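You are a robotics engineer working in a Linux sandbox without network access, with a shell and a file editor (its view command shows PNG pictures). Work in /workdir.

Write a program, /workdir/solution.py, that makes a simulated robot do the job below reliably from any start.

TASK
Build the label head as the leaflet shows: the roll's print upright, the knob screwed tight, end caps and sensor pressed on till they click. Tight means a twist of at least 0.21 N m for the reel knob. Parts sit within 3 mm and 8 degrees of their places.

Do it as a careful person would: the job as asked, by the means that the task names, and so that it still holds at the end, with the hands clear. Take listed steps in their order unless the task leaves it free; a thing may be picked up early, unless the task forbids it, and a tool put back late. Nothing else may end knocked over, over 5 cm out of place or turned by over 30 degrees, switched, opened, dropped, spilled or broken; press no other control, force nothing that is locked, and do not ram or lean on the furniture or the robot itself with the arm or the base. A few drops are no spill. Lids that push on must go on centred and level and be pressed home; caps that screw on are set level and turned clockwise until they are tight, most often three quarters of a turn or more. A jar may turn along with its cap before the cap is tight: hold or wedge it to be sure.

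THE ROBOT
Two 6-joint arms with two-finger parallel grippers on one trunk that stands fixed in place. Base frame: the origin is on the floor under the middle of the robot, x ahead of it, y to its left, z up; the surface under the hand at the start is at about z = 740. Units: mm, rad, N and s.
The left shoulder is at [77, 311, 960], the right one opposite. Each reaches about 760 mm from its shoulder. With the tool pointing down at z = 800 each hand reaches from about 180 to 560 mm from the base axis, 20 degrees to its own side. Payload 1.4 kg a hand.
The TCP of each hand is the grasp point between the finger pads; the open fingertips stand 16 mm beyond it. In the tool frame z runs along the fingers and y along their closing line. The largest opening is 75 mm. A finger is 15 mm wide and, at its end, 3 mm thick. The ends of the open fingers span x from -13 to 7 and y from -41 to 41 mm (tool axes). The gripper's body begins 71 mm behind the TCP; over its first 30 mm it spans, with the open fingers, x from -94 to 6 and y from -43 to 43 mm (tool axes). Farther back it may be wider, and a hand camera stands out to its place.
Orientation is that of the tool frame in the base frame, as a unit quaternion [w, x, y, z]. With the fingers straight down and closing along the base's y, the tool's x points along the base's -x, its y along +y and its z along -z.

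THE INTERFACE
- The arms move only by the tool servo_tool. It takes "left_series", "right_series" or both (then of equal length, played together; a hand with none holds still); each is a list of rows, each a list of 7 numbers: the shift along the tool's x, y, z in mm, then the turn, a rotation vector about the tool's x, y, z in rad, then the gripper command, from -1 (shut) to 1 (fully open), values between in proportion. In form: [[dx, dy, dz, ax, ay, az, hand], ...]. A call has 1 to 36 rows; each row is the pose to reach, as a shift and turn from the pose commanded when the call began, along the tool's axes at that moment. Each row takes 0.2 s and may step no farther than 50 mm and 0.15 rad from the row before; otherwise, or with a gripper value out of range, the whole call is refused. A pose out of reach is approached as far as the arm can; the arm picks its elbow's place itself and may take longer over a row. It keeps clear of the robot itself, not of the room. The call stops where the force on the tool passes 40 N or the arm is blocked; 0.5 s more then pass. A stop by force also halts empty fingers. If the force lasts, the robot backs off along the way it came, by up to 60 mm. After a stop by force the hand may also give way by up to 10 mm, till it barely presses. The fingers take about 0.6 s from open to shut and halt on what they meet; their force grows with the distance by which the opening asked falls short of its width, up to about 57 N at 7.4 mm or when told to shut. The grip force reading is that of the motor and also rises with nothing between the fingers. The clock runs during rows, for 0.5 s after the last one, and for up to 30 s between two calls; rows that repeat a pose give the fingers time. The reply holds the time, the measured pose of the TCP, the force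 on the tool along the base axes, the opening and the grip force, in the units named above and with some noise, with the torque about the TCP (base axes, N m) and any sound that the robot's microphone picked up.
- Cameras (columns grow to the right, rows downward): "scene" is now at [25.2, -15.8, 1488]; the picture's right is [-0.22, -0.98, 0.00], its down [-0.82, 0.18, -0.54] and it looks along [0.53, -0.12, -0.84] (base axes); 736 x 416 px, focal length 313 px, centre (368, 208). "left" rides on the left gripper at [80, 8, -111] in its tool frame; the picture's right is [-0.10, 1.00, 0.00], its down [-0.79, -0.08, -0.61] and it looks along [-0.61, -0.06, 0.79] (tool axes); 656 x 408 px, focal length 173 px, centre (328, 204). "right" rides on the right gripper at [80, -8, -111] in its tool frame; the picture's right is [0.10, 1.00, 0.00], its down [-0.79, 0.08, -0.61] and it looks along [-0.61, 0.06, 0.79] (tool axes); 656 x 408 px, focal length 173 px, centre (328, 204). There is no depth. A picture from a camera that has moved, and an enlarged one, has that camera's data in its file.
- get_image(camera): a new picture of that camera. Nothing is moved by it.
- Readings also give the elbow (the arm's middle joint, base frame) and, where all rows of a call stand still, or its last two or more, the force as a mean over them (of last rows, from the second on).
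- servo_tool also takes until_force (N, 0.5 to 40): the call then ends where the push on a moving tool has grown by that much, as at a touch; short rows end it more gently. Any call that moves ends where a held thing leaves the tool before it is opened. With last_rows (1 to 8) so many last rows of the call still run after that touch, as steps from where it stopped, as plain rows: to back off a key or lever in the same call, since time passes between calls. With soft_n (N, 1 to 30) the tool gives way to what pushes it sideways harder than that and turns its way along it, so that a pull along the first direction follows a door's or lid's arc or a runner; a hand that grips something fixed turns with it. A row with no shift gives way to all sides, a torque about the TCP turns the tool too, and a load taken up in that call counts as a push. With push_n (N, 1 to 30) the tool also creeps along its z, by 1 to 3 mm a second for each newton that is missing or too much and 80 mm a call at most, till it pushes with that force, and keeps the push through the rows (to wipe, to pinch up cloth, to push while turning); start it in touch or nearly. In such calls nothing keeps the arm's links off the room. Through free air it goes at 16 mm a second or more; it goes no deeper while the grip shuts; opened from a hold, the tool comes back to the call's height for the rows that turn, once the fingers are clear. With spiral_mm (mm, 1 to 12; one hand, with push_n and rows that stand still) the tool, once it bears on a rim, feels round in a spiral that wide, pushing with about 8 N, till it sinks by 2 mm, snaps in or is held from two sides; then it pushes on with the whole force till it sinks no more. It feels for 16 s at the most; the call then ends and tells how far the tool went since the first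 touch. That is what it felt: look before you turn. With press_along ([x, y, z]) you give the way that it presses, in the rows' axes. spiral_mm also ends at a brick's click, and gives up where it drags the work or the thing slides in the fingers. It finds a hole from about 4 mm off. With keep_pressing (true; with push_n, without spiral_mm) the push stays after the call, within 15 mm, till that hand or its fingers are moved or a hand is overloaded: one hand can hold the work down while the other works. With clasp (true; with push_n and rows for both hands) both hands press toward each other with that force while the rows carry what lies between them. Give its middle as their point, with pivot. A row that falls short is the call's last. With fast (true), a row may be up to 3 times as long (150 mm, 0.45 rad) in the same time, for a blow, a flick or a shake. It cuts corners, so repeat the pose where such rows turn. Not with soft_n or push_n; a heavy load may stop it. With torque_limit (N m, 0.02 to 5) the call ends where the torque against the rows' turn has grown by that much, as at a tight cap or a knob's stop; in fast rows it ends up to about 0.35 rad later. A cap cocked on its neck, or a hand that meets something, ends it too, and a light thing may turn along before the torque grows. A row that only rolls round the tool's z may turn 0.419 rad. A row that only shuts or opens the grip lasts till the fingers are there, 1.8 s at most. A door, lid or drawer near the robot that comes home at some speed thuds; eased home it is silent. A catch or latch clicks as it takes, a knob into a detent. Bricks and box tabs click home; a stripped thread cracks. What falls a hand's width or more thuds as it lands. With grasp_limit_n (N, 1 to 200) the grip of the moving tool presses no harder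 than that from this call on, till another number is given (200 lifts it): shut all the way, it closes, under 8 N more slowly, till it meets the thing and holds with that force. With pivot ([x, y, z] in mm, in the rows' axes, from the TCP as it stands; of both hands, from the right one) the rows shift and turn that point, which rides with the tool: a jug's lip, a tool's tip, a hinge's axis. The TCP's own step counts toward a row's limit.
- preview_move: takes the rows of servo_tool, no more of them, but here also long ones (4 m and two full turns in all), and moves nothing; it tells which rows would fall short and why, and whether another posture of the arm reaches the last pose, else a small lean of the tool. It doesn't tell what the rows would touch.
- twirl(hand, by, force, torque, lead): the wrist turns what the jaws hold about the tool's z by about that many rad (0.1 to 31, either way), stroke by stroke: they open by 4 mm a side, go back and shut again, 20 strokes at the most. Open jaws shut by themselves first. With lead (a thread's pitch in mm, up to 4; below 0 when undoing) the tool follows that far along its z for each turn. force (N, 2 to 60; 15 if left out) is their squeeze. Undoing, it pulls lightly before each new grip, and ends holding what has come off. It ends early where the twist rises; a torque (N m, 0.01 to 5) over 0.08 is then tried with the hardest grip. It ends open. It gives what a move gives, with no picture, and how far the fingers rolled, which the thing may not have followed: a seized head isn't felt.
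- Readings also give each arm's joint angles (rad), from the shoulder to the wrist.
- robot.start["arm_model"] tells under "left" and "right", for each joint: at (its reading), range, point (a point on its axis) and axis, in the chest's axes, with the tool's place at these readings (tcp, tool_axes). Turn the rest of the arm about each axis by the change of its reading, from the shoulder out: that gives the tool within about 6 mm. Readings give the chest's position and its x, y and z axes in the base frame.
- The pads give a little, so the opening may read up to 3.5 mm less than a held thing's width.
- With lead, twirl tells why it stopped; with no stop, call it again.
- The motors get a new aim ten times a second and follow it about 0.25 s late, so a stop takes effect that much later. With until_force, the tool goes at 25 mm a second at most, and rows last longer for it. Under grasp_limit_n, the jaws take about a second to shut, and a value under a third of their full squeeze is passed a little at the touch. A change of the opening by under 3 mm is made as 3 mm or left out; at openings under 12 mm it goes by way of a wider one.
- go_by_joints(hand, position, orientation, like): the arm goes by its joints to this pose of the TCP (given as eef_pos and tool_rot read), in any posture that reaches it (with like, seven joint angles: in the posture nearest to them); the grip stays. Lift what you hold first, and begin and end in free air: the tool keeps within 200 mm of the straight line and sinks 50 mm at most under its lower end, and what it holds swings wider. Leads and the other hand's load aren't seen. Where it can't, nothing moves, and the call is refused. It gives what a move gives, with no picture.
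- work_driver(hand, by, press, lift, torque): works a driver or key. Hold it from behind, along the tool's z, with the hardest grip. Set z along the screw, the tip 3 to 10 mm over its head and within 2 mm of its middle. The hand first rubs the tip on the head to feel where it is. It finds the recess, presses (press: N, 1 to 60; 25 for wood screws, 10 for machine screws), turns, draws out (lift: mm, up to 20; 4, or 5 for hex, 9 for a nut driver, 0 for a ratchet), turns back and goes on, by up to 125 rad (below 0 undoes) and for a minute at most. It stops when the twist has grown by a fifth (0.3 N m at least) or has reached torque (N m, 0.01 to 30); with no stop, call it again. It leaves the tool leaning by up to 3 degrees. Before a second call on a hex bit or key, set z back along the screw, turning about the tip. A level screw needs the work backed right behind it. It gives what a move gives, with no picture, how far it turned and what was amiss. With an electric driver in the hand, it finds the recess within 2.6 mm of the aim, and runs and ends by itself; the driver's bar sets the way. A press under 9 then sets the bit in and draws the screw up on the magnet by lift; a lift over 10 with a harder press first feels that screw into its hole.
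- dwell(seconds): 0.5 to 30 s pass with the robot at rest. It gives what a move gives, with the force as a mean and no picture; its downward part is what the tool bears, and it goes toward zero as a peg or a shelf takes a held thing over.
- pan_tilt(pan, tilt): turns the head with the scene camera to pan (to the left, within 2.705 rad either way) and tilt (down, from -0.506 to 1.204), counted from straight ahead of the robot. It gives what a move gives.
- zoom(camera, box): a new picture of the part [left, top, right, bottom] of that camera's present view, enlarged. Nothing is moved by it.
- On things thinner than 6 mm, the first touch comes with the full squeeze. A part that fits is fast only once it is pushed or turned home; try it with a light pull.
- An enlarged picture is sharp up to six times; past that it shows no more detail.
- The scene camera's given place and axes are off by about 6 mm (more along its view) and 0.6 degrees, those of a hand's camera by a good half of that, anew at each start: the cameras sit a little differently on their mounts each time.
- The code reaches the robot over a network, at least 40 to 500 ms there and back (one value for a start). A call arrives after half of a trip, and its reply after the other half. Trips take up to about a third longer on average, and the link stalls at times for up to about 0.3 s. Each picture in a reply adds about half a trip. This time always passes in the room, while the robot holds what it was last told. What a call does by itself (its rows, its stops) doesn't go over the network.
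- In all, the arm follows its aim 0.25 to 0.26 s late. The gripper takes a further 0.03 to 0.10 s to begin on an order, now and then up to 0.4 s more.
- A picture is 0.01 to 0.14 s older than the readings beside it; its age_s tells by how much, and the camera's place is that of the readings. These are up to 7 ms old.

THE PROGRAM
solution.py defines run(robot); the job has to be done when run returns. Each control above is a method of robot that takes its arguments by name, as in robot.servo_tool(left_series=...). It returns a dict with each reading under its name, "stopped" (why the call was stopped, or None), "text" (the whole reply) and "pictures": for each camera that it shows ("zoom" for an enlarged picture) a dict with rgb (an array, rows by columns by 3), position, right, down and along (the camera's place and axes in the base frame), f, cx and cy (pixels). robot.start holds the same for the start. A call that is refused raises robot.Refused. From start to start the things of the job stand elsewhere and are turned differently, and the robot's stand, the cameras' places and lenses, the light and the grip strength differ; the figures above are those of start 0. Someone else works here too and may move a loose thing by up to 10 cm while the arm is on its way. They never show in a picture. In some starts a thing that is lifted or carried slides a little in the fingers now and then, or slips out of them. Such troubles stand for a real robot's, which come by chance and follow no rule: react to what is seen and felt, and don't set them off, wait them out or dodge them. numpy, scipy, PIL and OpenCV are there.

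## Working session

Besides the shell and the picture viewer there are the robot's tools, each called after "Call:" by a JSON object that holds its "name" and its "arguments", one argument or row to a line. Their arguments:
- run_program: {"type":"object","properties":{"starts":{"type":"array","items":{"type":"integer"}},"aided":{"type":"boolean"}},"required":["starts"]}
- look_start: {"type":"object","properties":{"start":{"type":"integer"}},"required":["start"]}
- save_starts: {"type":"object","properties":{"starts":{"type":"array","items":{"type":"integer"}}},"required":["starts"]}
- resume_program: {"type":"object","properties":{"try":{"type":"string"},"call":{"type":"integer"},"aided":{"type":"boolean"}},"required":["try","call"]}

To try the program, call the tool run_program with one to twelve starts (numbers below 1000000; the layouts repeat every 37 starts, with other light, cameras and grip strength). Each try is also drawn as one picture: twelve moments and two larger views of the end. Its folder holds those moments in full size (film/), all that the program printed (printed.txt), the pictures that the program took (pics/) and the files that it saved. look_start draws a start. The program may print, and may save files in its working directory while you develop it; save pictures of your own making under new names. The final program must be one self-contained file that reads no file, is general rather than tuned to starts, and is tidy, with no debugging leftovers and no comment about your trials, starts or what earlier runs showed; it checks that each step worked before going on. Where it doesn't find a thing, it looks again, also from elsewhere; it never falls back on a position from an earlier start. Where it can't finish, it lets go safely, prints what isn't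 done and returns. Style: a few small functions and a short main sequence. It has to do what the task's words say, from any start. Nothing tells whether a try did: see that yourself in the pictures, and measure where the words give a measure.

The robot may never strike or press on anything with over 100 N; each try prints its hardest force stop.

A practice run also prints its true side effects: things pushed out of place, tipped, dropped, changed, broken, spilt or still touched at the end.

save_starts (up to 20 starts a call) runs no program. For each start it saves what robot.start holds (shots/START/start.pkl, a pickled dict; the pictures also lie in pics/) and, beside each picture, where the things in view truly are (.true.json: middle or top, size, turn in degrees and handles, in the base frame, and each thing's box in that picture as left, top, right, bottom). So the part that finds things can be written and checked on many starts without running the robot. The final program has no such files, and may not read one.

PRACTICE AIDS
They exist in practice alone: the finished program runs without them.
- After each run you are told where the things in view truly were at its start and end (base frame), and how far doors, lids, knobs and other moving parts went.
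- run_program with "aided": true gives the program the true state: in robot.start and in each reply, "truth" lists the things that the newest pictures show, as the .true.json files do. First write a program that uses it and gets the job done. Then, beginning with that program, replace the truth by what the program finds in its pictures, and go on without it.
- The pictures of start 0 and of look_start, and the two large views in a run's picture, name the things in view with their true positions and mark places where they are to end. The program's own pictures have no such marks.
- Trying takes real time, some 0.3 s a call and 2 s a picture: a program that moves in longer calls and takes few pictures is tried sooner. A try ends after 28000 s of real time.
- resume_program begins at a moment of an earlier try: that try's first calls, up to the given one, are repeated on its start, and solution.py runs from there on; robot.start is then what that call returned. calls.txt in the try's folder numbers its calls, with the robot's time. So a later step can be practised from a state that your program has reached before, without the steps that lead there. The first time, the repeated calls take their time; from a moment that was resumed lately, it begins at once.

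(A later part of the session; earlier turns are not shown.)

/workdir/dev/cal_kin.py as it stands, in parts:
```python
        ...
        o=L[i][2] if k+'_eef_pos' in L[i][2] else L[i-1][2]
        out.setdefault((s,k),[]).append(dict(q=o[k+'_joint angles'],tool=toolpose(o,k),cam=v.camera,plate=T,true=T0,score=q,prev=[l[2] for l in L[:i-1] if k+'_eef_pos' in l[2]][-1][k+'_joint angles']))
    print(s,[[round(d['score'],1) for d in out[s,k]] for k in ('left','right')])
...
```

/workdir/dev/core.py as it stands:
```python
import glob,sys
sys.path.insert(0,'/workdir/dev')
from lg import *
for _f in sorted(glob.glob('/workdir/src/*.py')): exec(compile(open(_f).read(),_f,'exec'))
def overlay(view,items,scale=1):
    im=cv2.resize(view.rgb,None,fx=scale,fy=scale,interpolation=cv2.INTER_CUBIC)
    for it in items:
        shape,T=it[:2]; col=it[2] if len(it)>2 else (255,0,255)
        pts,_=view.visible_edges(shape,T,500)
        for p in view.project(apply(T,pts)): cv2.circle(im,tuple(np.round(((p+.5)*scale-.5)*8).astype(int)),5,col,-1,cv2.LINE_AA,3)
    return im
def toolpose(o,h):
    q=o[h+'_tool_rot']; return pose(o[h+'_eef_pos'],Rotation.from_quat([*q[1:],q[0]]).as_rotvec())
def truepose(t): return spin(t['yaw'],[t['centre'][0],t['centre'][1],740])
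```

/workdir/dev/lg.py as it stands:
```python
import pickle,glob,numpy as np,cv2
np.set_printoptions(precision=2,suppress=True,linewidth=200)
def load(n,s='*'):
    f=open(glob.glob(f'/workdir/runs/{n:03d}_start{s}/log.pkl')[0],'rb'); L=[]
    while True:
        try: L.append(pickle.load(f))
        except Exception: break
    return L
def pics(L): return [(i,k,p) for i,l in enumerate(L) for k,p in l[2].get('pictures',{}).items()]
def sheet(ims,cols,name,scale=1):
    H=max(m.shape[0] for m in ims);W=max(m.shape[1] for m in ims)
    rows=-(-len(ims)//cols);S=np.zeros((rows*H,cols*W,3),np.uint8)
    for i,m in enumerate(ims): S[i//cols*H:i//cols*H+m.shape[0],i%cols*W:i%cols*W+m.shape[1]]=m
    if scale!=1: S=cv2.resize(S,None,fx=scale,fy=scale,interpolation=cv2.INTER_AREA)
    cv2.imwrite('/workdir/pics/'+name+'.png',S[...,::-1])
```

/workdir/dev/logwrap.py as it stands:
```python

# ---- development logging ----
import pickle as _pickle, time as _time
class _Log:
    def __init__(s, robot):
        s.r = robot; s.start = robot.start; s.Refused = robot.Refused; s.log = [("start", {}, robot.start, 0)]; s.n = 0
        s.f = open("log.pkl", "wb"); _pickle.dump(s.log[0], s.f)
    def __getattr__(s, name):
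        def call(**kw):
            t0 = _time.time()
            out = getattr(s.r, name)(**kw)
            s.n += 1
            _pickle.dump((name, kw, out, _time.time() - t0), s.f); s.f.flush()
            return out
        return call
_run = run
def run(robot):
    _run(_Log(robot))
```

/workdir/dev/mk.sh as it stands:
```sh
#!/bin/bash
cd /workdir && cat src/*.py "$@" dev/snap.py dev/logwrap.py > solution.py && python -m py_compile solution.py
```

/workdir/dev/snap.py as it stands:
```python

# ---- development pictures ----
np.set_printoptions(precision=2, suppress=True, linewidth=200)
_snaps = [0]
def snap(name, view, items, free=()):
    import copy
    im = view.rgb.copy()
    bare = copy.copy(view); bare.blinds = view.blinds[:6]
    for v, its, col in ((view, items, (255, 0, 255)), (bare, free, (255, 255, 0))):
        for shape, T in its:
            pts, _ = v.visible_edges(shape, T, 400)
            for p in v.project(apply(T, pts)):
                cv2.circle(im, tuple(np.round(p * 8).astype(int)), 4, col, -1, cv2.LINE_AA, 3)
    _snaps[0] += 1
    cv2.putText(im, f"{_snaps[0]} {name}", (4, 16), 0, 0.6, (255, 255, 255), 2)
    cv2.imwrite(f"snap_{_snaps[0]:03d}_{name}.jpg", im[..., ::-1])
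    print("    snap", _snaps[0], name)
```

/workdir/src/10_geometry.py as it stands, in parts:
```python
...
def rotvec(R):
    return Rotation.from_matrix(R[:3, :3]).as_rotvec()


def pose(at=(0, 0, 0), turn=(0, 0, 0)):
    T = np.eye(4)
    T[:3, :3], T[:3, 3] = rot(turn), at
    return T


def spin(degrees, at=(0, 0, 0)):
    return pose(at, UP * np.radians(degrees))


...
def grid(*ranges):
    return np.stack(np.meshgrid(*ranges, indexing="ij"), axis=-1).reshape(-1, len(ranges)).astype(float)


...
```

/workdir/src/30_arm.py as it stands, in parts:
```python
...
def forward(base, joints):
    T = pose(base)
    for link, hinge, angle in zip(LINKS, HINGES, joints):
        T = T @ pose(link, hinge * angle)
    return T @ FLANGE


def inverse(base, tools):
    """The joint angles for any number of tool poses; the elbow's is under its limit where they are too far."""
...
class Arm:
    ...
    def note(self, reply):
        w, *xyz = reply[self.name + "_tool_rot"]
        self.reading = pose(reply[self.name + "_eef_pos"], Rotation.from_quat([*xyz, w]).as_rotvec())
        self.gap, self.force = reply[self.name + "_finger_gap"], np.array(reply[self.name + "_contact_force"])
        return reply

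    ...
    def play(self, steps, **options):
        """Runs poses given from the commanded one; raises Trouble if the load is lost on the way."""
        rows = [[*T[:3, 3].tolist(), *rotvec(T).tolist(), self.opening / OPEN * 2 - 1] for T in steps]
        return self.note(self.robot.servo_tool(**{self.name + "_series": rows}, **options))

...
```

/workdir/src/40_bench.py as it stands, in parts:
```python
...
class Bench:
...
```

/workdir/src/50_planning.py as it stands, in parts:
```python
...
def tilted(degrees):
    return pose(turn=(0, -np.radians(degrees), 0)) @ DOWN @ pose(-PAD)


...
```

View /workdir/pics/a.png

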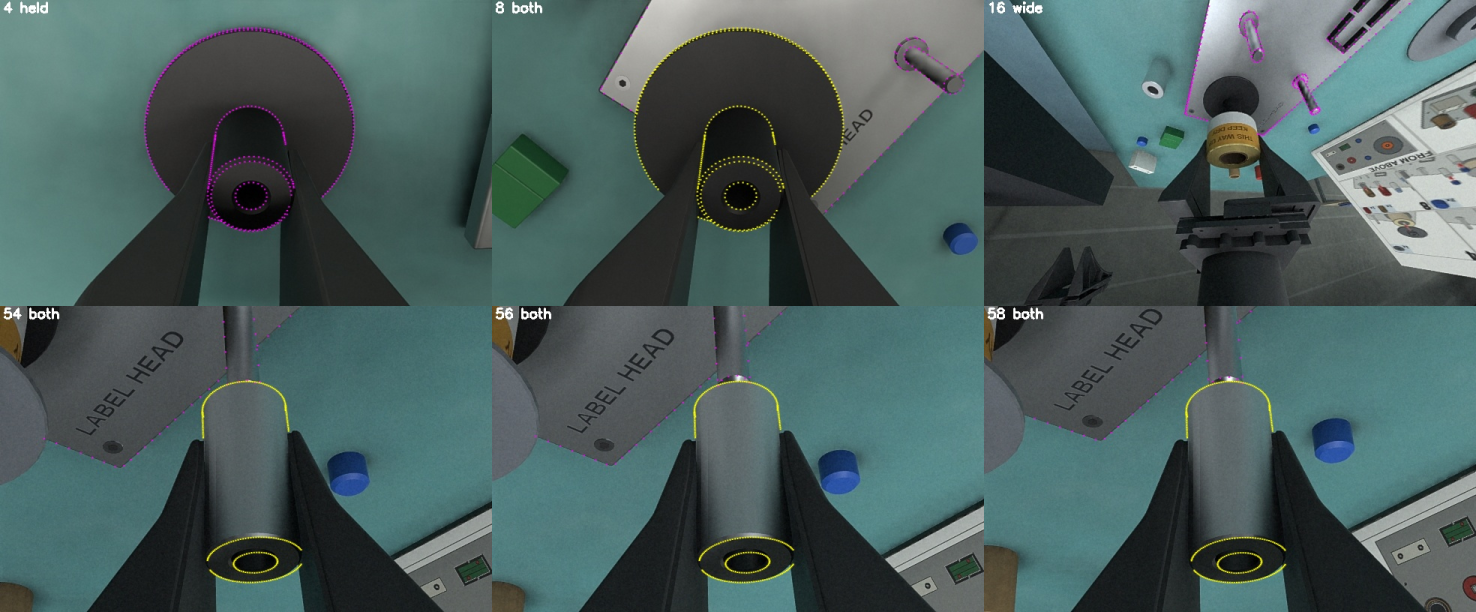

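```bash
cd /workdir && cat > dev/jt.py <<'E'
exec(open('/workdir/dev/core.py').read())
L=load(int(sys.argv[1]),sys.argv[2]); h=sys.argv[3]
base=np.array([60,300*(1 if h=='left' else -1),960.])
C=toolpose(L[0][2],h); prevq=None
for i,(n,kw,o,dt) in enumerate(L):
    if n=='servo_tool' and kw.get(h+'_series'):
        r=kw[h+'_series'][-1]; C0=C; C=C@pose(r[:3],r[3:6])
        M=toolpose(o,h); qc=inverse(base,C); qm=inverse(base,M); q0=inverse(base,C0)
        if prevq is not None and int(sys.argv[4])<=i<int(sys.argv[5]):
            f=lambda a:' '.join(f'{v:6.1f}' for v in np.clip(1000*a,-999,999))
            print(i,len(kw[h+'_series']),'cmd',f(qc-q0),'| mv',f(qm-prevq),'| err',f(qm-qc),'|',(M[:3,3]-C[:3,3]).round(1), [k for k in kw if 'series' not in k])
        prevq=qm
E
python dev/jt.py 9 8 left 95 125;  python dev/jt.py 9 8 left 170 210
```

```text
95 2 cmd    4.4   -4.3    1.6    3.8   -4.2   -1.7 | mv    5.4    3.3    0.0   -1.1   -8.8    3.9 | err   -4.2    6.5    9.0   -2.6    4.6    1.4 | [-2.7  1.4 -6.1] []
96 2 cmd   -2.2   -5.4   -5.7    9.0    2.5   -3.4 | mv   -0.7   -3.1   -4.3    7.3    0.3    0.6 | err   -2.6    8.9   10.4   -4.3    2.4    5.4 | [-2.5  1.7 -7.7] []
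97 2 cmd   -1.6   -2.4   -1.4    1.7    2.2   -4.0 | mv    0.2    0.4  -14.8   10.9    1.3   -3.2 | err   -0.8   11.7   -3.0    4.9    1.5    6.3 | [-1.3  1.2 -5.6] []
100 2 cmd    0.6   -3.4    8.3   -5.2    1.8   -0.2 | mv   -2.5    0.5   12.4   -3.8   -0.4   -1.1 | err   -4.0   15.6    1.1    6.3   -0.8    5.3 | [-4.   1.7 -9. ] []
101 2 cmd    0.3    0.3   -9.3    3.2    1.8    0.4 | mv    1.8   -0.6   -9.6    4.3    5.3   -1.1 | err   -2.5   14.7    0.8    7.3    2.8    3.8 | [-2.8  2.5 -8.5] []
102 2 cmd   -1.5    1.0    0.1   -1.0   -3.5    1.5 | mv   -0.8   -1.4   -1.9   -0.5   -2.6   -1.3 | err   -1.9   12.3   -1.3    7.8    3.6    1.0 | [-1.9  2.2 -6.6] []
105 2 cmd   -0.7   -2.2   13.1   -5.1    0.6    0.8 | mv    0.4   -2.7   21.6  -11.5    0.4    0.4 | err   -0.8   11.8    7.2    1.4    3.4    0.6 | [-1.8  3.1 -8.6] []
106 2 cmd   -2.6    3.5  -16.7   11.2    0.4    2.8 | mv   -2.4   -3.3   -6.0    6.4   -0.2   -0.3 | err   -0.5    5.0   17.9   -3.4    2.8   -2.4 | [-2.1  4.  -8.1] []
107 2 cmd   -0.2    6.9  -11.0    4.9    0.6    3.1 | mv   -0.1    1.5  -17.5    8.4   -0.1    1.0 | err   -0.4   -0.5   11.4    0.1    2.0   -4.5 | [-1.3  2.7 -3.4] []
110 2 cmd    0.4    2.9   15.5  -10.4   -1.4    0.3 | mv   -0.3    3.7    6.1   -4.5   -2.7    1.8 | err   -1.1    0.3    2.0    6.1    0.7   -2.9 | [-1.3  1.5 -1.2] []
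111 2 cmd   -1.4    2.7    0.7   -1.8    1.5    0.5 | mv    0.3   -1.7    5.7   -5.8    1.3    1.3 | err    0.6   -4.1    7.0    2.0    0.5   -2.2 | [-0.5  1.8 -0.1] []
112 2 cmd   -1.7    4.4   -5.0    4.1    0.3   -0.8 | mv   -1.9    8.0   -9.5   11.8    1.6    0.6 | err    0.4   -0.6    2.4    9.7    1.8   -0.8 | [-1.   2.7 -1.1] []
113 5 cmd   -0.1   15.5   38.1  -53.6    0.0    0.1 | mv    0.4   16.8   27.0  -45.4    0.8   -0.6 | err    0.9    0.8   -8.7   17.9    2.6   -1.5 | [-0.1  2.1  1.2] []
114 2 cmd   -0.1    8.3   14.9  -23.2   -0.0    0.1 | mv    1.9    8.2   21.3  -29.6   -0.4   -0.0 | err    2.9    0.6   -2.3   11.4    2.2   -1.6 | [ 0.7  2.8 -0.3] []
115 6 cmd   -0.2   27.9   34.5  -62.3    0.0    0.1 | mv   -2.7   25.5   33.8  -59.2    0.8    0.7 | err    0.3   -1.7   -2.9   14.5    2.9   -1.0 | [-0.6  2.3  0.9] []
118 3 cmd    0.0    0.0    0.0    0.0    0.0    0.0 | mv    0.4   -0.4    2.3   -7.6   -1.7   -1.0 | err    0.7   -2.2   -0.6    6.9    1.2   -1.9 | [0.  1.3 0.9] []
119 8 cmd    0.3  -64.7 -237.1  301.9   -0.2   -0.3 | mv    0.4  -59.9 -229.7  287.9    0.8   -0.6 | err    0.9    2.7    6.9   -7.1    2.2   -2.2 | [ 0.8  0.5 -3.2] []
120 30 cmd  999.0 -945.3  999.0  263.0   20.5   29.4 | mv  999.0 -949.9  999.0  263.9   18.6   29.5 | err   -3.2   -1.9    2.6   -6.2    0.4   -2.2 | [ 0.8  0.6 -0.4] []
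171 3 cmd    1.3   75.1   34.5 -103.8   14.6   -4.5 | mv    3.5   78.4   30.1 -106.2   11.0   -1.3 | err    1.7   -5.4   -3.1    3.3   -7.9    1.0 | [ 1.  -1.   2.9] []
172 4 cmd   -0.5   29.7   34.6  -63.6    1.4   -6.1 | mv   -1.3   32.1   33.6  -63.4    8.2   -5.4 | err    0.9   -3.0   -4.2    3.5   -1.0    1.7 | [ 1.4 -0.3  2.2] []
174 3 cmd    0.0    0.0    0.0    0.0    0.0    0.0 | mv    0.2    1.6    0.4   -0.9    4.1   -2.2 | err    1.1   -1.5   -3.8    2.5    3.1   -0.5 | [1.4 0.6 1.5] ['grasp_limit_n']
176 4 cmd    0.2  -92.8  -58.8  151.6   -0.1   -0.2 | mv   -0.1  -82.3  -45.3  141.9   -0.3   -0.5 | err    0.8    9.0    9.7   -7.2    2.9   -0.8 | [-2.5  1.9 -6.1] []
177 20 cmd -511.8  308.5 -689.8  143.6 -263.3 -999.0 | mv -513.3  298.1 -703.4  157.4 -260.2 -999.0 | err   -0.6   -1.3   -3.9    6.7    6.0    8.0 | [-0.   0.5  1.5] []
180 3 cmd    4.1   -9.9   68.5  -63.9  -11.8   -8.2 | mv    3.2    4.6   60.1  -61.3   -9.8  -13.4 | err   -1.6   13.2  -12.3    9.2    7.9    2.9 | [-0.1  0.6 -3.7] []
181 2 cmd    0.1  -10.7   -1.0    3.6   -3.0    5.7 | mv   -0.6   -6.6    5.6    1.7   -2.1    2.9 | err   -2.4   17.3   -5.7    7.3    8.8    0.1 | [-1.3  1.8 -7.7] []
182 2 cmd    0.7   -4.1   -6.5    1.9   -0.9    2.8 | mv    1.4   -9.4    3.5   -6.1   -5.4   -1.2 | err   -1.7   11.9    4.3   -0.7    4.3   -4.0 | [-1.5  1.7 -7.6] []
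185 2 cmd    3.1    3.9   -5.2    5.8    5.0    2.8 | mv    0.5   -0.5   -0.0   -0.2    3.7    5.2 | err   -4.3    7.5    9.5   -6.7    3.0   -1.5 | [-2.5  0.2 -6.5] []
186 2 cmd    1.4    5.8  -10.7    8.8   -0.3    0.0 | mv    2.4   -2.0   -7.8    8.0   -3.5    2.8 | err   -3.3   -0.3   12.4   -7.5   -0.2    1.2 | [-2.3 -0.2 -3.2] []
187 2 cmd   -1.0    7.7   -2.8    0.8    3.2   -2.8 | mv    0.6    0.7   -1.6    1.0   -0.2   -0.5 | err   -1.7   -7.3   13.5   -7.3   -3.6    3.5 | [-1.9 -0.4  0.1] []
190 2 cmd    1.5    3.5    9.6   -7.7    6.0   -3.8 | mv   -0.7   10.9   -2.6    0.2   10.9   -3.3 | err   -3.9    0.1    1.3    0.6    1.4    4.0 | [-1.9 -1.  -0.5] []
191 2 cmd    0.6   -3.9    3.4   -1.6   -4.8    0.5 | mv    0.7   -0.6   -2.2    3.5   -2.9   -0.1 | err   -3.7    3.4   -4.3    5.8    3.2    3.4 | [-1.6 -0.6 -0.8] []
192 2 cmd   -0.2   -3.3    5.6   -5.2   -1.9    0.6 | mv    1.2    0.7   -1.9   -3.4   -4.6   -0.3 | err   -2.3    7.4  -11.8    7.5    0.5    2.5 | [-0.7 -1.2 -0.7] []
195 2 cmd    0.6    2.4   -4.9    8.6   -0.1   -1.8 | mv   -0.4   -1.2   10.7    1.5    3.3    0.6 | err   -3.3    3.9    3.8    0.5    3.8    4.8 | [-2.   0.3 -3.2] []
196 2 cmd   -0.7    2.8  -15.5    6.9   -1.8    0.3 | mv   -0.9    5.6  -24.5   13.2   -1.3    0.4 | err   -3.4    6.7   -5.2    6.8    4.3    4.8 | [-1.7 -0.1 -2.3] []
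197 2 cmd    0.2   -2.7    8.9   -6.3   -0.5   -0.1 | mv    0.8   -3.3    6.3   -5.7   -1.1   -0.6 | err   -2.8    6.1   -7.8    7.3    3.7    4.3 | [-1.1 -0.4 -1.2] []
200 2 cmd   -0.2   -2.5   11.6   -7.1    0.3   -1.0 | mv   -0.9   -0.4   21.9  -14.4    0.5   -1.1 | err   -3.4    8.3    2.5    0.1    4.0    4.3 | [-2.1  0.4 -5.1] []
201 2 cmd   -0.9    1.0  -19.0   12.5    0.7    1.2 | mv    0.2   -0.6  -25.8   20.2    1.4    1.3 | err   -2.3    6.7   -4.3    7.8    4.7    4.4 | [-1.5  0.7 -2.6] []
202 2 cmd   -1.1    1.7    6.7   -7.7   -0.7   -0.1 | mv    0.1    3.1   -0.4   -1.8   -3.1   -1.4 | err   -1.1    8.1  -11.5   13.7    2.4    3.2 | [-1.1  0.7 -1.5] []
203 4 cmd   -0.1    9.4   33.3  -42.7    0.0    0.1 | mv    0.8   -9.4   40.0  -46.1    0.6   -4.4 | err   -0.2  -10.7   -4.7   10.3    3.0   -1.3 | [0.4 0.2 6.5] []
204 3 cmd    0.0    0.0    0.0    0.0    0.0    0.0 | mv   -5.9  -99.5  212.4 -197.6    0.4   -5.1 | err   -6.1 -110.3  207.6 -187.3    3.3   -6.4 | [-1.9 -1.6  5.1] ['push_n', 'spiral_mm', 'press_along']
207 3 cmd    0.0    0.0    0.0    0.0    0.0    0.0 | mv   -1.8   48.6   27.8    6.7    1.4    1.3 | err   -7.9  -61.7  235.4 -180.6    4.8   -5.1 | [-13.1  10.6 -29.1] []
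208 6 cmd    0.8   11.1 -294.2  283.1   -0.4   -0.8 | mv   -1.0  -59.4 -133.4  210.0   -0.3   11.0 | err   -9.7 -132.1  396.1 -253.6    4.9    6.7 | [-16.9  12.8 -38.6] []
```

```bash
cd /workdir && cat > dev/main_joint.py <<'E'


def run(robot):
    bench = Bench(robot)
    arm = bench.arms[0]
    C = [arm.reading.copy()]
    def go_q(qs):
        Ts = [forward(arm.base, q) for q in qs]
        for k in range(0, len(Ts), 36):
            arm.play([inv(C[0]) @ T for T in Ts[k:k + 36]]); C[0] = Ts[k:k + 36][-1]
    def line_to(T, n):
        q0, q1 = inverse(arm.base, C[0]), inverse(arm.base, T)
        go_q(np.linspace(q0, q1, n + 1)[1:])
    arm.opening = 0
    home = spin(20, (420, 430, 830)) @ tilted(15)
    line_to(home, 14)
    q = inverse(arm.base, home)
    for _ in range(5): go_q([q])
    for j in range(6):
        for d in [1] * 9 + [-1] * 14 + [1] * 5:
            q = q + np.eye(6)[j] * d * 0.004
            go_q([q])
    rng = np.random.default_rng(0)
    for amp, half in ((0.03, 1), (0.03, 2), (0.02, 2), (0.02, 1)):
        for _ in range(4):
            q1 = q + rng.normal(size=6) * 0.03
            go_q([q1, q1])
            n = 10
            go_q([q1 + amp * np.array([0.4, 1, -1, 1, 0.6, 0.6]) * (1 - k / n) * (-1) ** k for k in range(n) for _ in range(half)] + [q1])
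    line_to(spin(20, (420, 430, 765)) @ tilted(15), 6)
    for z in list(range(760, 700, -5)) + list(range(700, 770, 5)):
        line_to(spin(20, (420, 430, z)) @ tilted(15), 1)
    line_to(home, 4)
E
dev/mk.sh dev/main_joint.py
```

```text
(no output)
```

Call:
{"name": "run_program", "arguments": {
  "starts": [8],
  "aided": true
}}

```text
start 8: the program crashed; ended at 201 s after 181 calls; force stops 0; side effects: none; picture: runs/010_start8/film.png
truly, at the start (base frame, mm): label head plate middle [372.0, -82.0, 786.0], turned 88.0 degrees; reel hub middle [292.0, 156.0, 762.0], turned 35.0 degrees; narrow label roll middle [473.0, 252.0, 760.0], turned -178.0 degrees; reel disc middle [532.0, -12.0, 747.0], turned 96.0 degrees; guide roller middle [260.0, -168.0, 761.0], turned -60.0 degrees; guide roller middle [475.0, 153.0, 761.0], turned -4.0 degrees; drive roller middle [552.0, -397.0, 761.0], turned -74.0 degrees; card core middle [459.0, -401.0, 761.0], turned 10.0 degrees; peel block middle [219.0, -407.0, 761.0], turned 134.0 degrees; reel knob middle [498.0, 91.0, 748.0], turned 117.0 degrees; end cap middle [537.0, -182.0, 747.0], turned 179.0 degrees; end cap middle [221.0, -335.0, 747.0], turned 154.0 degrees; gap sensor middle [276.0, -301.0, 749.0], turned -14.0 degrees
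truly, at the end (base frame, mm): label head plate middle [372.0, -82.0, 786.0], turned 88.0 degrees; reel hub middle [292.0, 156.0, 762.0], turned 35.0 degrees; narrow label roll middle [473.0, 252.0, 760.0], turned -178.0 degrees; reel disc middle [532.0, -12.0, 747.0], turned 96.0 degrees; guide roller middle [260.0, -168.0, 761.0], turned -60.0 degrees; guide roller middle [475.0, 153.0, 761.0], turned -4.0 degrees; drive roller middle [552.0, -397.0, 761.0], turned -74.0 degrees; card core middle [459.0, -401.0, 761.0], turned 10.0 degrees; peel block middle [219.0, -407.0, 761.0], turned 134.0 degrees; reel knob middle [498.0, 91.0, 748.0], turned 117.0 degrees; end cap middle [537.0, -182.0, 747.0], turned 179.0 degrees; end cap middle [221.0, -335.0, 747.0], turned 154.0 degrees; gap sensor middle [276.0, -301.0, 749.0], turned -14.0 degrees
Traceback (most recent call last):
  File "solution.py", line 1120, in run
    _run(_Log(robot))
    ~~~~^^^^^^^^^^^^^
  File "solution.py", line 1079, in run
    go_q([q1, q1])
    ~~~~^^^^^^^^^^
  File "solution.py", line 1062, in go_q
    arm.play([inv(C[0]) @ T for T in Ts[k:k + 36]]); C[0] = Ts[k:k + 36][-1]
    ~~~~~~~~^^^^^^^^^^^^^^^^^^^^^^^^^^^^^^^^^^^^^^^
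  File "solution.py", line 458, in play
    return self.note(self.robot.servo_tool(**{self.name + "_series": rows}, **options))
                     ~~~~~~~~~~~~~~~~~~~~~^^^^^^^^^^^^^^^^^^^^^^^^^^^^^^^^^^^^^^^^^^^^
  File "solution.py", line 1113, in call
    out = getattr(s.r, name)(**kw)
Refused: row 1 steps farther than a row can; nothing moved
```

```bash
cd /workdir && cat > dev/jt2.py <<'E'
exec(open('/workdir/dev/core.py').read())
import matplotlib; matplotlib.use('Agg'); import matplotlib.pyplot as plt
L=load(int(sys.argv[1]),sys.argv[2]); h='left'
base=np.array([60,300,960.])
C=toolpose(L[0][2],h); QC=[];QM=[];F=[];J=[]
for i,(n,kw,o,dt) in enumerate(L):
    if n=='servo_tool' and kw.get(h+'_series'):
        r=kw[h+'_series'][-1]; C=C@pose(r[:3],r[3:6])
        QC.append(inverse(base,C)); QM.append(inverse(base,toolpose(o,h))); F.append(np.r_[o[h+'_contact_force'],o[h+'_torque']]); J.append(o[h+'_joint angles'])
QC,QM,F,J=map(np.array,(QC,QM,F,J))
fig,ax=plt.subplots(6,1,figsize=(14,11),sharex=True)
for j in range(6):
    ax[j].plot(1000*(QC[:,j]-QC[0,j]),'k-',lw=.7); ax[j].plot(1000*(QM[:,j]-QC[0,j]),'r.-'); ax[j].grid()
plt.tight_layout(); plt.savefig('/workdir/pics/a.png',dpi=90)
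print(L[5][2]['left_eef_pos'],L[5][2]['left_tool_rot'],L[5][2]['left_joint angles'])
E
python dev/jt2.py 10 8
```

```text
Traceback (most recent call last):
  File "/workdir/dev/jt2.py", line 2, in <module>
    import matplotlib; matplotlib.use('Agg'); import matplotlib.pyplot as plt
    ^^^^^^^^^^^^^^^^^
ModuleNotFoundError: No module named 'matplotlib'
```

View /workdir/pics/a.png

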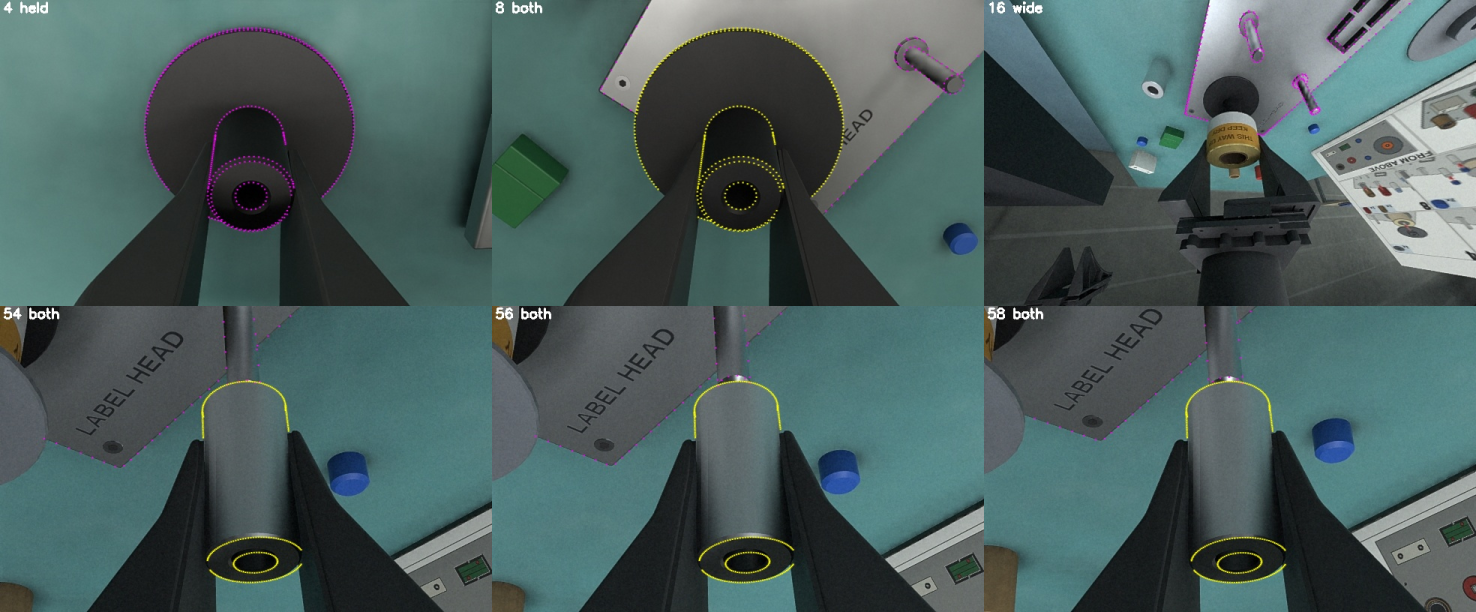

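```bash
cd /workdir && cat >> dev/lg.py <<'E'
def plot(rows,name='a',W=1300,H=150):
    ims=[]
    for title,series in rows:
        im=np.full((H,W,3),255,np.uint8); lo=min(np.nanmin(s) for s in series); hi=max(np.nanmax(s) for s in series)+1e-9
        for s,c in zip(series,[(0,0,0),(255,0,0),(0,0,255),(0,160,0),(200,120,0)]):
            p=np.c_[50+np.arange(len(s))*(W-60)/max(1,len(s)-1),H-8-(np.array(s)-lo)/(hi-lo)*(H-16)].astype(np.int32)
            cv2.polylines(im,[p],False,c,1,cv2.LINE_AA)
            for q in p: cv2.circle(im,tuple(q),1,c,-1)
        cv2.putText(im,f'{hi:.1f}',(0,12),0,.4,(0,0,0));cv2.putText(im,f'{lo:.1f}',(0,H-4),0,.4,(0,0,0));cv2.putText(im,title,(0,H//2),0,.4,(0,0,200)); im[-1]=128
        ims.append(im)
    sheet(ims,1,name)
E
python - <<'E'
p='/workdir/dev/jt2.py'; s=open(p).read()
s=s.replace("import matplotlib; matplotlib.use('Agg'); import matplotlib.pyplot as plt\n","")
s=s[:s.index('fig,ax')]+"plot([(f'J{j+1}',[1000*(QC[:,j]-QC[0,j]),1000*(QM[:,j]-QC[0,j])]) for j in range(6)])\nprint(L[5][2]['left_eef_pos'],L[5][2]['left_tool_rot'],L[5][2]['left_joint angles'])\n"
open(p,'w').write(s)
E
python dev/jt2.py 10 8
```

```text
[418.9, 427.9, 842.7] [0.129, -0.17, 0.977, 0.022] [-0.342, 0.45, 0.0, 1.819, 0.611, 1.573, 0.003]
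```

View /workdir/pics/a.png

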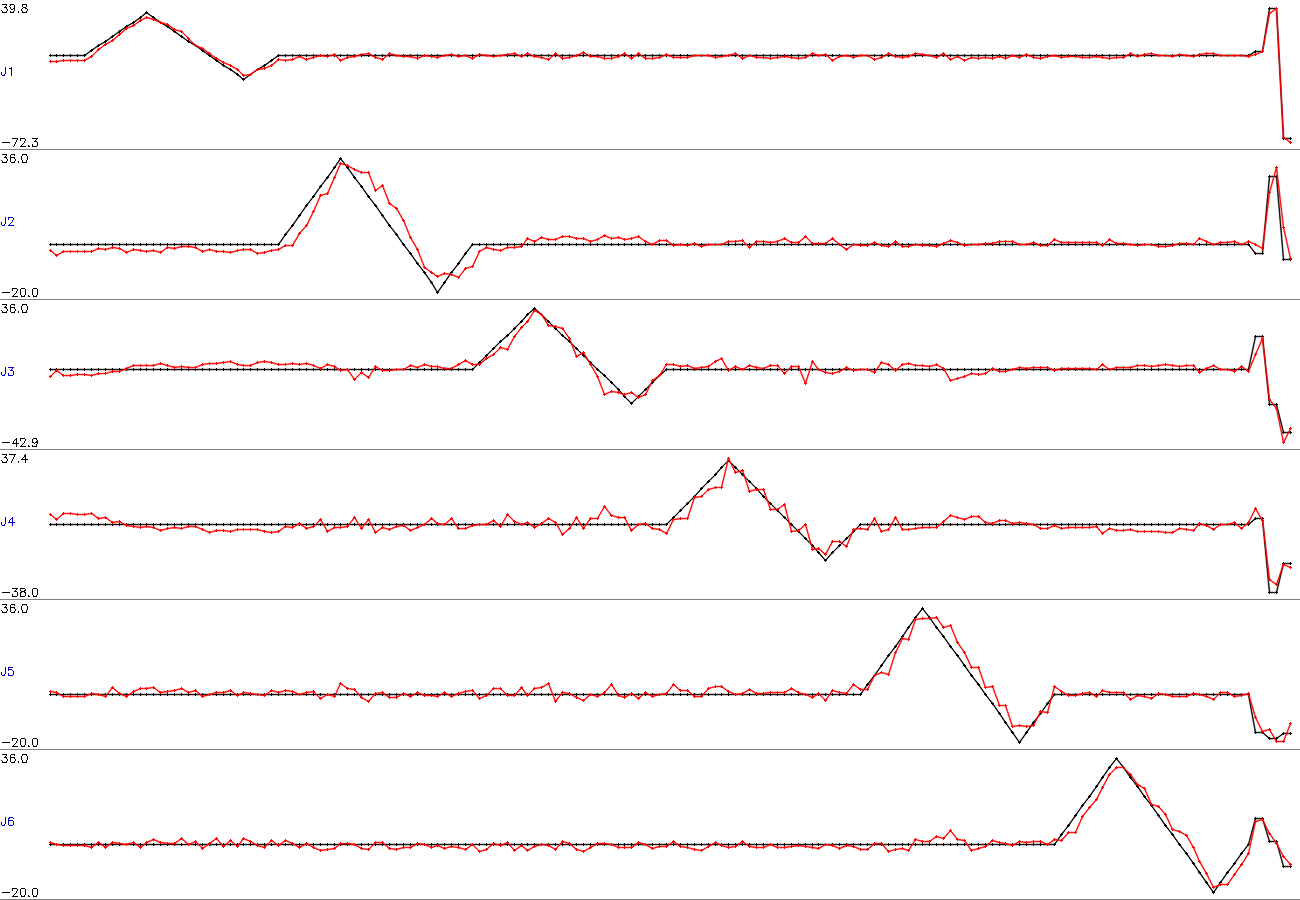

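```bash
cd /workdir && python - <<'E'
p='dev/main_joint.py'; s=open(p).read()
a=s.index("    for j in range(6):"); b=s.index("    line_to(spin(20, (420, 430, 765))")
s=s[:a]+'''    for head, tilt, at in ((20, 15, (420, 430)), (-70, 35, (380, 430)), (0, 0, (330, 430)), (20, 45, (600, 450))):
        line_to(spin(head, (*at, 830)) @ tilted(tilt), 18)
        line_to(spin(head, (*at, 755)) @ tilted(tilt), 6)
        for z in list(range(750, 715, -5)) + list(range(715, 760, 5)):
            line_to(spin(head, (*at, z)) @ tilted(tilt), 1)
        line_to(spin(head, (*at, 830)) @ tilted(tilt), 4)
'''
open(p,'w').write(s)
E
dev/mk.sh dev/main_joint.py
```

```text
(no output)
```

Call:
{"name": "run_program", "arguments": {
  "starts": [8],
  "aided": true
}}

```text
start 8: the program ran to its end; ended at 109 s after 82 calls; force stops 0; side effects: none; picture: runs/011_start8/film.png
truly, at the start (base frame, mm): label head plate middle [372.0, -82.0, 786.0], turned 88.0 degrees; reel hub middle [292.0, 156.0, 762.0], turned 35.0 degrees; narrow label roll middle [473.0, 252.0, 760.0], turned -178.0 degrees; reel disc middle [532.0, -12.0, 747.0], turned 96.0 degrees; guide roller middle [260.0, -168.0, 761.0], turned -60.0 degrees; guide roller middle [475.0, 153.0, 761.0], turned -4.0 degrees; drive roller middle [552.0, -397.0, 761.0], turned -74.0 degrees; card core middle [459.0, -401.0, 761.0], turned 10.0 degrees; peel block middle [219.0, -407.0, 761.0], turned 134.0 degrees; reel knob middle [498.0, 91.0, 748.0], turned 117.0 degrees; end cap middle [537.0, -182.0, 747.0], turned 179.0 degrees; end cap middle [221.0, -335.0, 747.0], turned 154.0 degrees; gap sensor middle [276.0, -301.0, 749.0], turned -14.0 degrees
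truly, at the end (base frame, mm): label head plate middle [372.0, -82.0, 786.0], turned 88.0 degrees; reel hub middle [292.0, 156.0, 762.0], turned 35.0 degrees; narrow label roll middle [473.0, 252.0, 760.0], turned -178.0 degrees; reel disc middle [532.0, -12.0, 747.0], turned 96.0 degrees; guide roller middle [260.0, -168.0, 761.0], turned -60.0 degrees; guide roller middle [475.0, 153.0, 761.0], turned -4.0 degrees; drive roller middle [552.0, -397.0, 761.0], turned -74.0 degrees; card core middle [459.0, -401.0, 761.0], turned 10.0 degrees; peel block middle [219.0, -407.0, 761.0], turned 134.0 degrees; reel knob middle [498.0, 91.0, 748.0], turned 117.0 degrees; end cap middle [537.0, -182.0, 747.0], turned 179.0 degrees; end cap middle [221.0, -335.0, 747.0], turned 154.0 degrees; gap sensor middle [276.0, -301.0, 749.0], turned -14.0 degrees
```

```bash
cd /workdir && cat > dev/jt3.py <<'E'
exec(open('/workdir/dev/core.py').read())
L=load(11,8); h='left'
base=np.array([60,300,960.])
def jac(q):
    T=forward(base,q); J=np.zeros((6,6))
    for j in range(6):
        T2=forward(base,q+1e-5*np.eye(6)[j]); J[:3,j]=(T2[:3,3]-T[:3,3])/1e-5/1000; J[3:,j]=rotvec(T2@inv(T))/1e-5
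    return J
C=toolpose(L[0][2],h); E=[];TAU=[]
for i,(n,kw,o,dt) in enumerate(L):
    if n=='servo_tool':
        r=kw[h+'_series'][-1]; C=C@pose(r[:3],r[3:6]); M=toolpose(o,h)
        qm=inverse(base,M); e=qm-inverse(base,C); W=np.r_[o[h+'_contact_force'],o[h+'_torque']]
        tau=jac(qm).T@W; E.append(e); TAU.append(tau)
        if 8<i<26 or 64<i<76: print(i,(M[:3,3]-C[:3,3]).round(1),M[:3,3],np.degrees(rotvec(M@inv(C))).round(1),W,(1000*e).round(0))
E=np.array(E);TAU=np.array(TAU)
for j in range(6):
    a,b=np.polyfit(E[:,j],TAU[:,j],1); print(j,round(a,1),round(b,2),np.std(TAU[:,j]-a*E[:,j]-b).round(3),E[:,j].std().round(4))
plot([(f'J{j+1}',[TAU[:,j],np.polyfit(E[:,j],TAU[:,j],1)[0]*E[:,j]]) for j in range(6)])
E
python dev/jt3.py
```

```text
9 [0.9 0.5 2.2] [419.1 429.9 763.1] [ 0.2 -0.  -0.1] [-0.1   0.3   0.5  -0.01 -0.01 -0.01] [-1. -4. -5.  7.  2. -2.]
10 [1.7 0.8 2.4] [419.9 430.2 758.3] [ 0.2 -0.1 -0.1] [ 1.    0.7  -0.3   0.03 -0.03 -0.02] [-0. -3. -7.  6.  2. -2.]
11 [1.8 0.8 6.4] [420.  430.2 757.3] [ 0.3 -0.2 -0.1] [-1.   -0.7   4.1   0.02  0.04  0.01] [ -1. -15.  -6.  16.   4.  -1.]
12 [ 1.8  0.9 11.2] [420.  430.3 757.1] [ 0.3 -0.2 -0.1] [-1.8  -0.9   6.1  -0.03  0.05 -0.02] [ -1. -28.  -9.  31.   4.  -2.]
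13 [ 1.9  1.1 16.1] [420.1 430.5 757. ] [ 0.3 -0.2 -0.1] [-0.9  -0.9   7.6  -0.03  0.07  0.04] [ -1. -41. -12.  47.   4.  -2.]
14 [ 2.2  0.  20.7] [420.4 429.4 756.6] [ 0.2 -0.2 -0.2] [-2.7  -0.5  12.8  -0.04  0.1  -0.02] [ -3. -54. -13.  61.   2.  -2.]
15 [ 1.9  1.  25.1] [420.1 430.4 756. ] [ 0.3 -0.2 -0.1] [-4.   -1.9  15.8  -0.06  0.08  0.  ] [ -1. -66. -14.  74.   4.  -2.]
16 [ 1.9  1.5 29.7] [420.1 430.9 755.6] [ 0.2 -0.1 -0.1] [-5.9  -2.4  19.9  -0.02  0.11  0.01] [  1. -77. -18.  92.   2.  -3.]
17 [ 1.9  1.2 25.2] [420.1 430.6 756.1] [ 0.2 -0.1 -0.1] [-4.4  -2.4  16.2   0.    0.07  0.01] [  0. -65. -17.  78.   2.  -3.]
18 [ 2.   1.  20.6] [420.2 430.4 756.5] [ 0.2 -0.1 -0.1] [-2.5  -1.4  12.5  -0.04  0.12 -0.01] [ -0. -52. -16.  64.   2.  -2.]
19 [ 1.9  0.9 15.9] [420.1 430.3 756.8] [ 0.2 -0.1 -0.1] [-2.4  -0.5  11.6  -0.01  0.08  0.  ] [ -0. -39. -14.  50.   2.  -2.]
20 [ 2.   0.7 11.3] [420.2 430.1 757.2] [ 0.2 -0.1 -0.1] [-1.5   0.    7.3  -0.01  0.06 -0.02] [ -1. -26. -12.  35.   2.  -1.]
21 [2.1 0.  6.9] [420.3 429.4 757.8] [ 0.2 -0.1 -0.2] [ 0.3  -0.2   4.2   0.02  0.03  0.  ] [ -3. -15. -10.  21.   2.  -2.]
22 [ 2.4 -0.7  2. ] [420.6 428.7 757.9] [ 0.2 -0.1 -0.4] [-1.2   0.1   0.5  -0.03 -0.01 -0.04] [-5. -2. -7.  6.  3. -2.]
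23 [ 0.5 -0.5 -2.2] [418.7 428.9 758.7] [ 0.1  0.2 -0.2] [ 0.7  -0.3  -0.5   0.04  0.    0.03] [-3.  8. -3. -2.  3. -2.]
24 [-0.8 -0.4 -3. ] [417.4 429.  762.9] [ 0.1  0.3 -0.2] [-0.7   0.6  -0.2   0.04  0.    0.01] [-2.  8.  1. -4.  3. -3.]
25 [-0.3 -1.  -2.8] [417.9 428.4 838.1] [-0.   0.4 -0.1] [-0.3   0.2  -0.2   0.02  0.   -0.01] [-3.  8. -0. -1.  2.  0.]
65 [1.4 0.5 3.4] [594.8 448.1 766.9] [ 0.2 -0.1 -0.2] [ 0.4  -0.2   1.3  -0.02  0.02 -0.02] [ 0. -5. -7.  9. -1. -5.]
66 [0.5 1.1 2.6] [593.9 448.7 761.1] [ 0.2  0.  -0.2] [ 1.1  -0.4   0.9  -0.02  0.02  0.01] [ 2. -4. -4.  8. -2. -6.]
67 [1.4 1.7 6.6] [594.8 449.3 760.1] [ 0.2 -0.1 -0.2] [-1.8   0.1   1.8   0.01  0.   -0.01] [  3. -12.  -8.  17.  -3.  -7.]
68 [ 2.4  1.8 11.4] [595.8 449.4 759.9] [ 0.2 -0.4 -0.2] [-1.7  -0.6   1.4  -0.04  0.03  0.02] [  3. -23.  -6.  20.  -3.  -6.]
69 [ 3.7  2.1 16.2] [597.1 449.7 759.7] [ 0.4 -0.8 -0.2] [-4.4  -2.    6.5   0.    0.04 -0.02] [  2. -33.  -4.  21.  -1.  -6.]
70 [ 5.2  2.3 20.6] [598.6 449.9 759.1] [ 0.5 -1.1 -0.2] [-5.9  -1.4   6.9  -0.03  0.05 -0.01] [  2. -42.  -7.  28.  -1.  -6.]
71 [ 6.8  2.3 25.2] [600.2 449.9 758.7] [ 0.7 -1.6 -0.1] [-7.2  -1.9   8.9  -0.03  0.08 -0.02] [  0. -52.  -3.  25.   1.  -5.]
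72 [ 8.8  2.9 29.7] [602.2 450.5 758.2] [ 0.9 -2.  -0.2] [-9.   -3.2  10.6  -0.06  0.08 -0.01] [  0. -59.  -4.  26.   2.  -7.]
73 [10.7  3.5 34.7] [604.1 451.1 758.2] [ 0.9 -2.5 -0.1] [-7.2  -2.5  12.8  -0.03  0.09 -0.01] [  0. -69.  -3.  26.   2.  -5.]
74 [10.7  3.8 30.1] [604.1 451.4 758.6] [ 0.9 -2.5 -0.1] [-8.2  -1.7  10.5   0.01  0.07 -0.04] [  1. -56.  -6.  16.   1.  -5.]
75 [11.   2.8 25.7] [604.4 450.4 759.2] [ 1.  -2.5 -0.2] [-3.4  -0.5   8.3  -0.03  0.04  0.01] [ -1. -44.  -9.   6.   2.  -6.]
0 52.1 0.04 0.294 0.0042
1 68.2 -0.16 0.428 0.0256
2 82.9 0.18 0.421 0.0061
3 11.5 -0.05 0.233 0.0295
4 6.1 -0.01 0.1 0.008
5 4.1 0.02 0.045 0.0036
```

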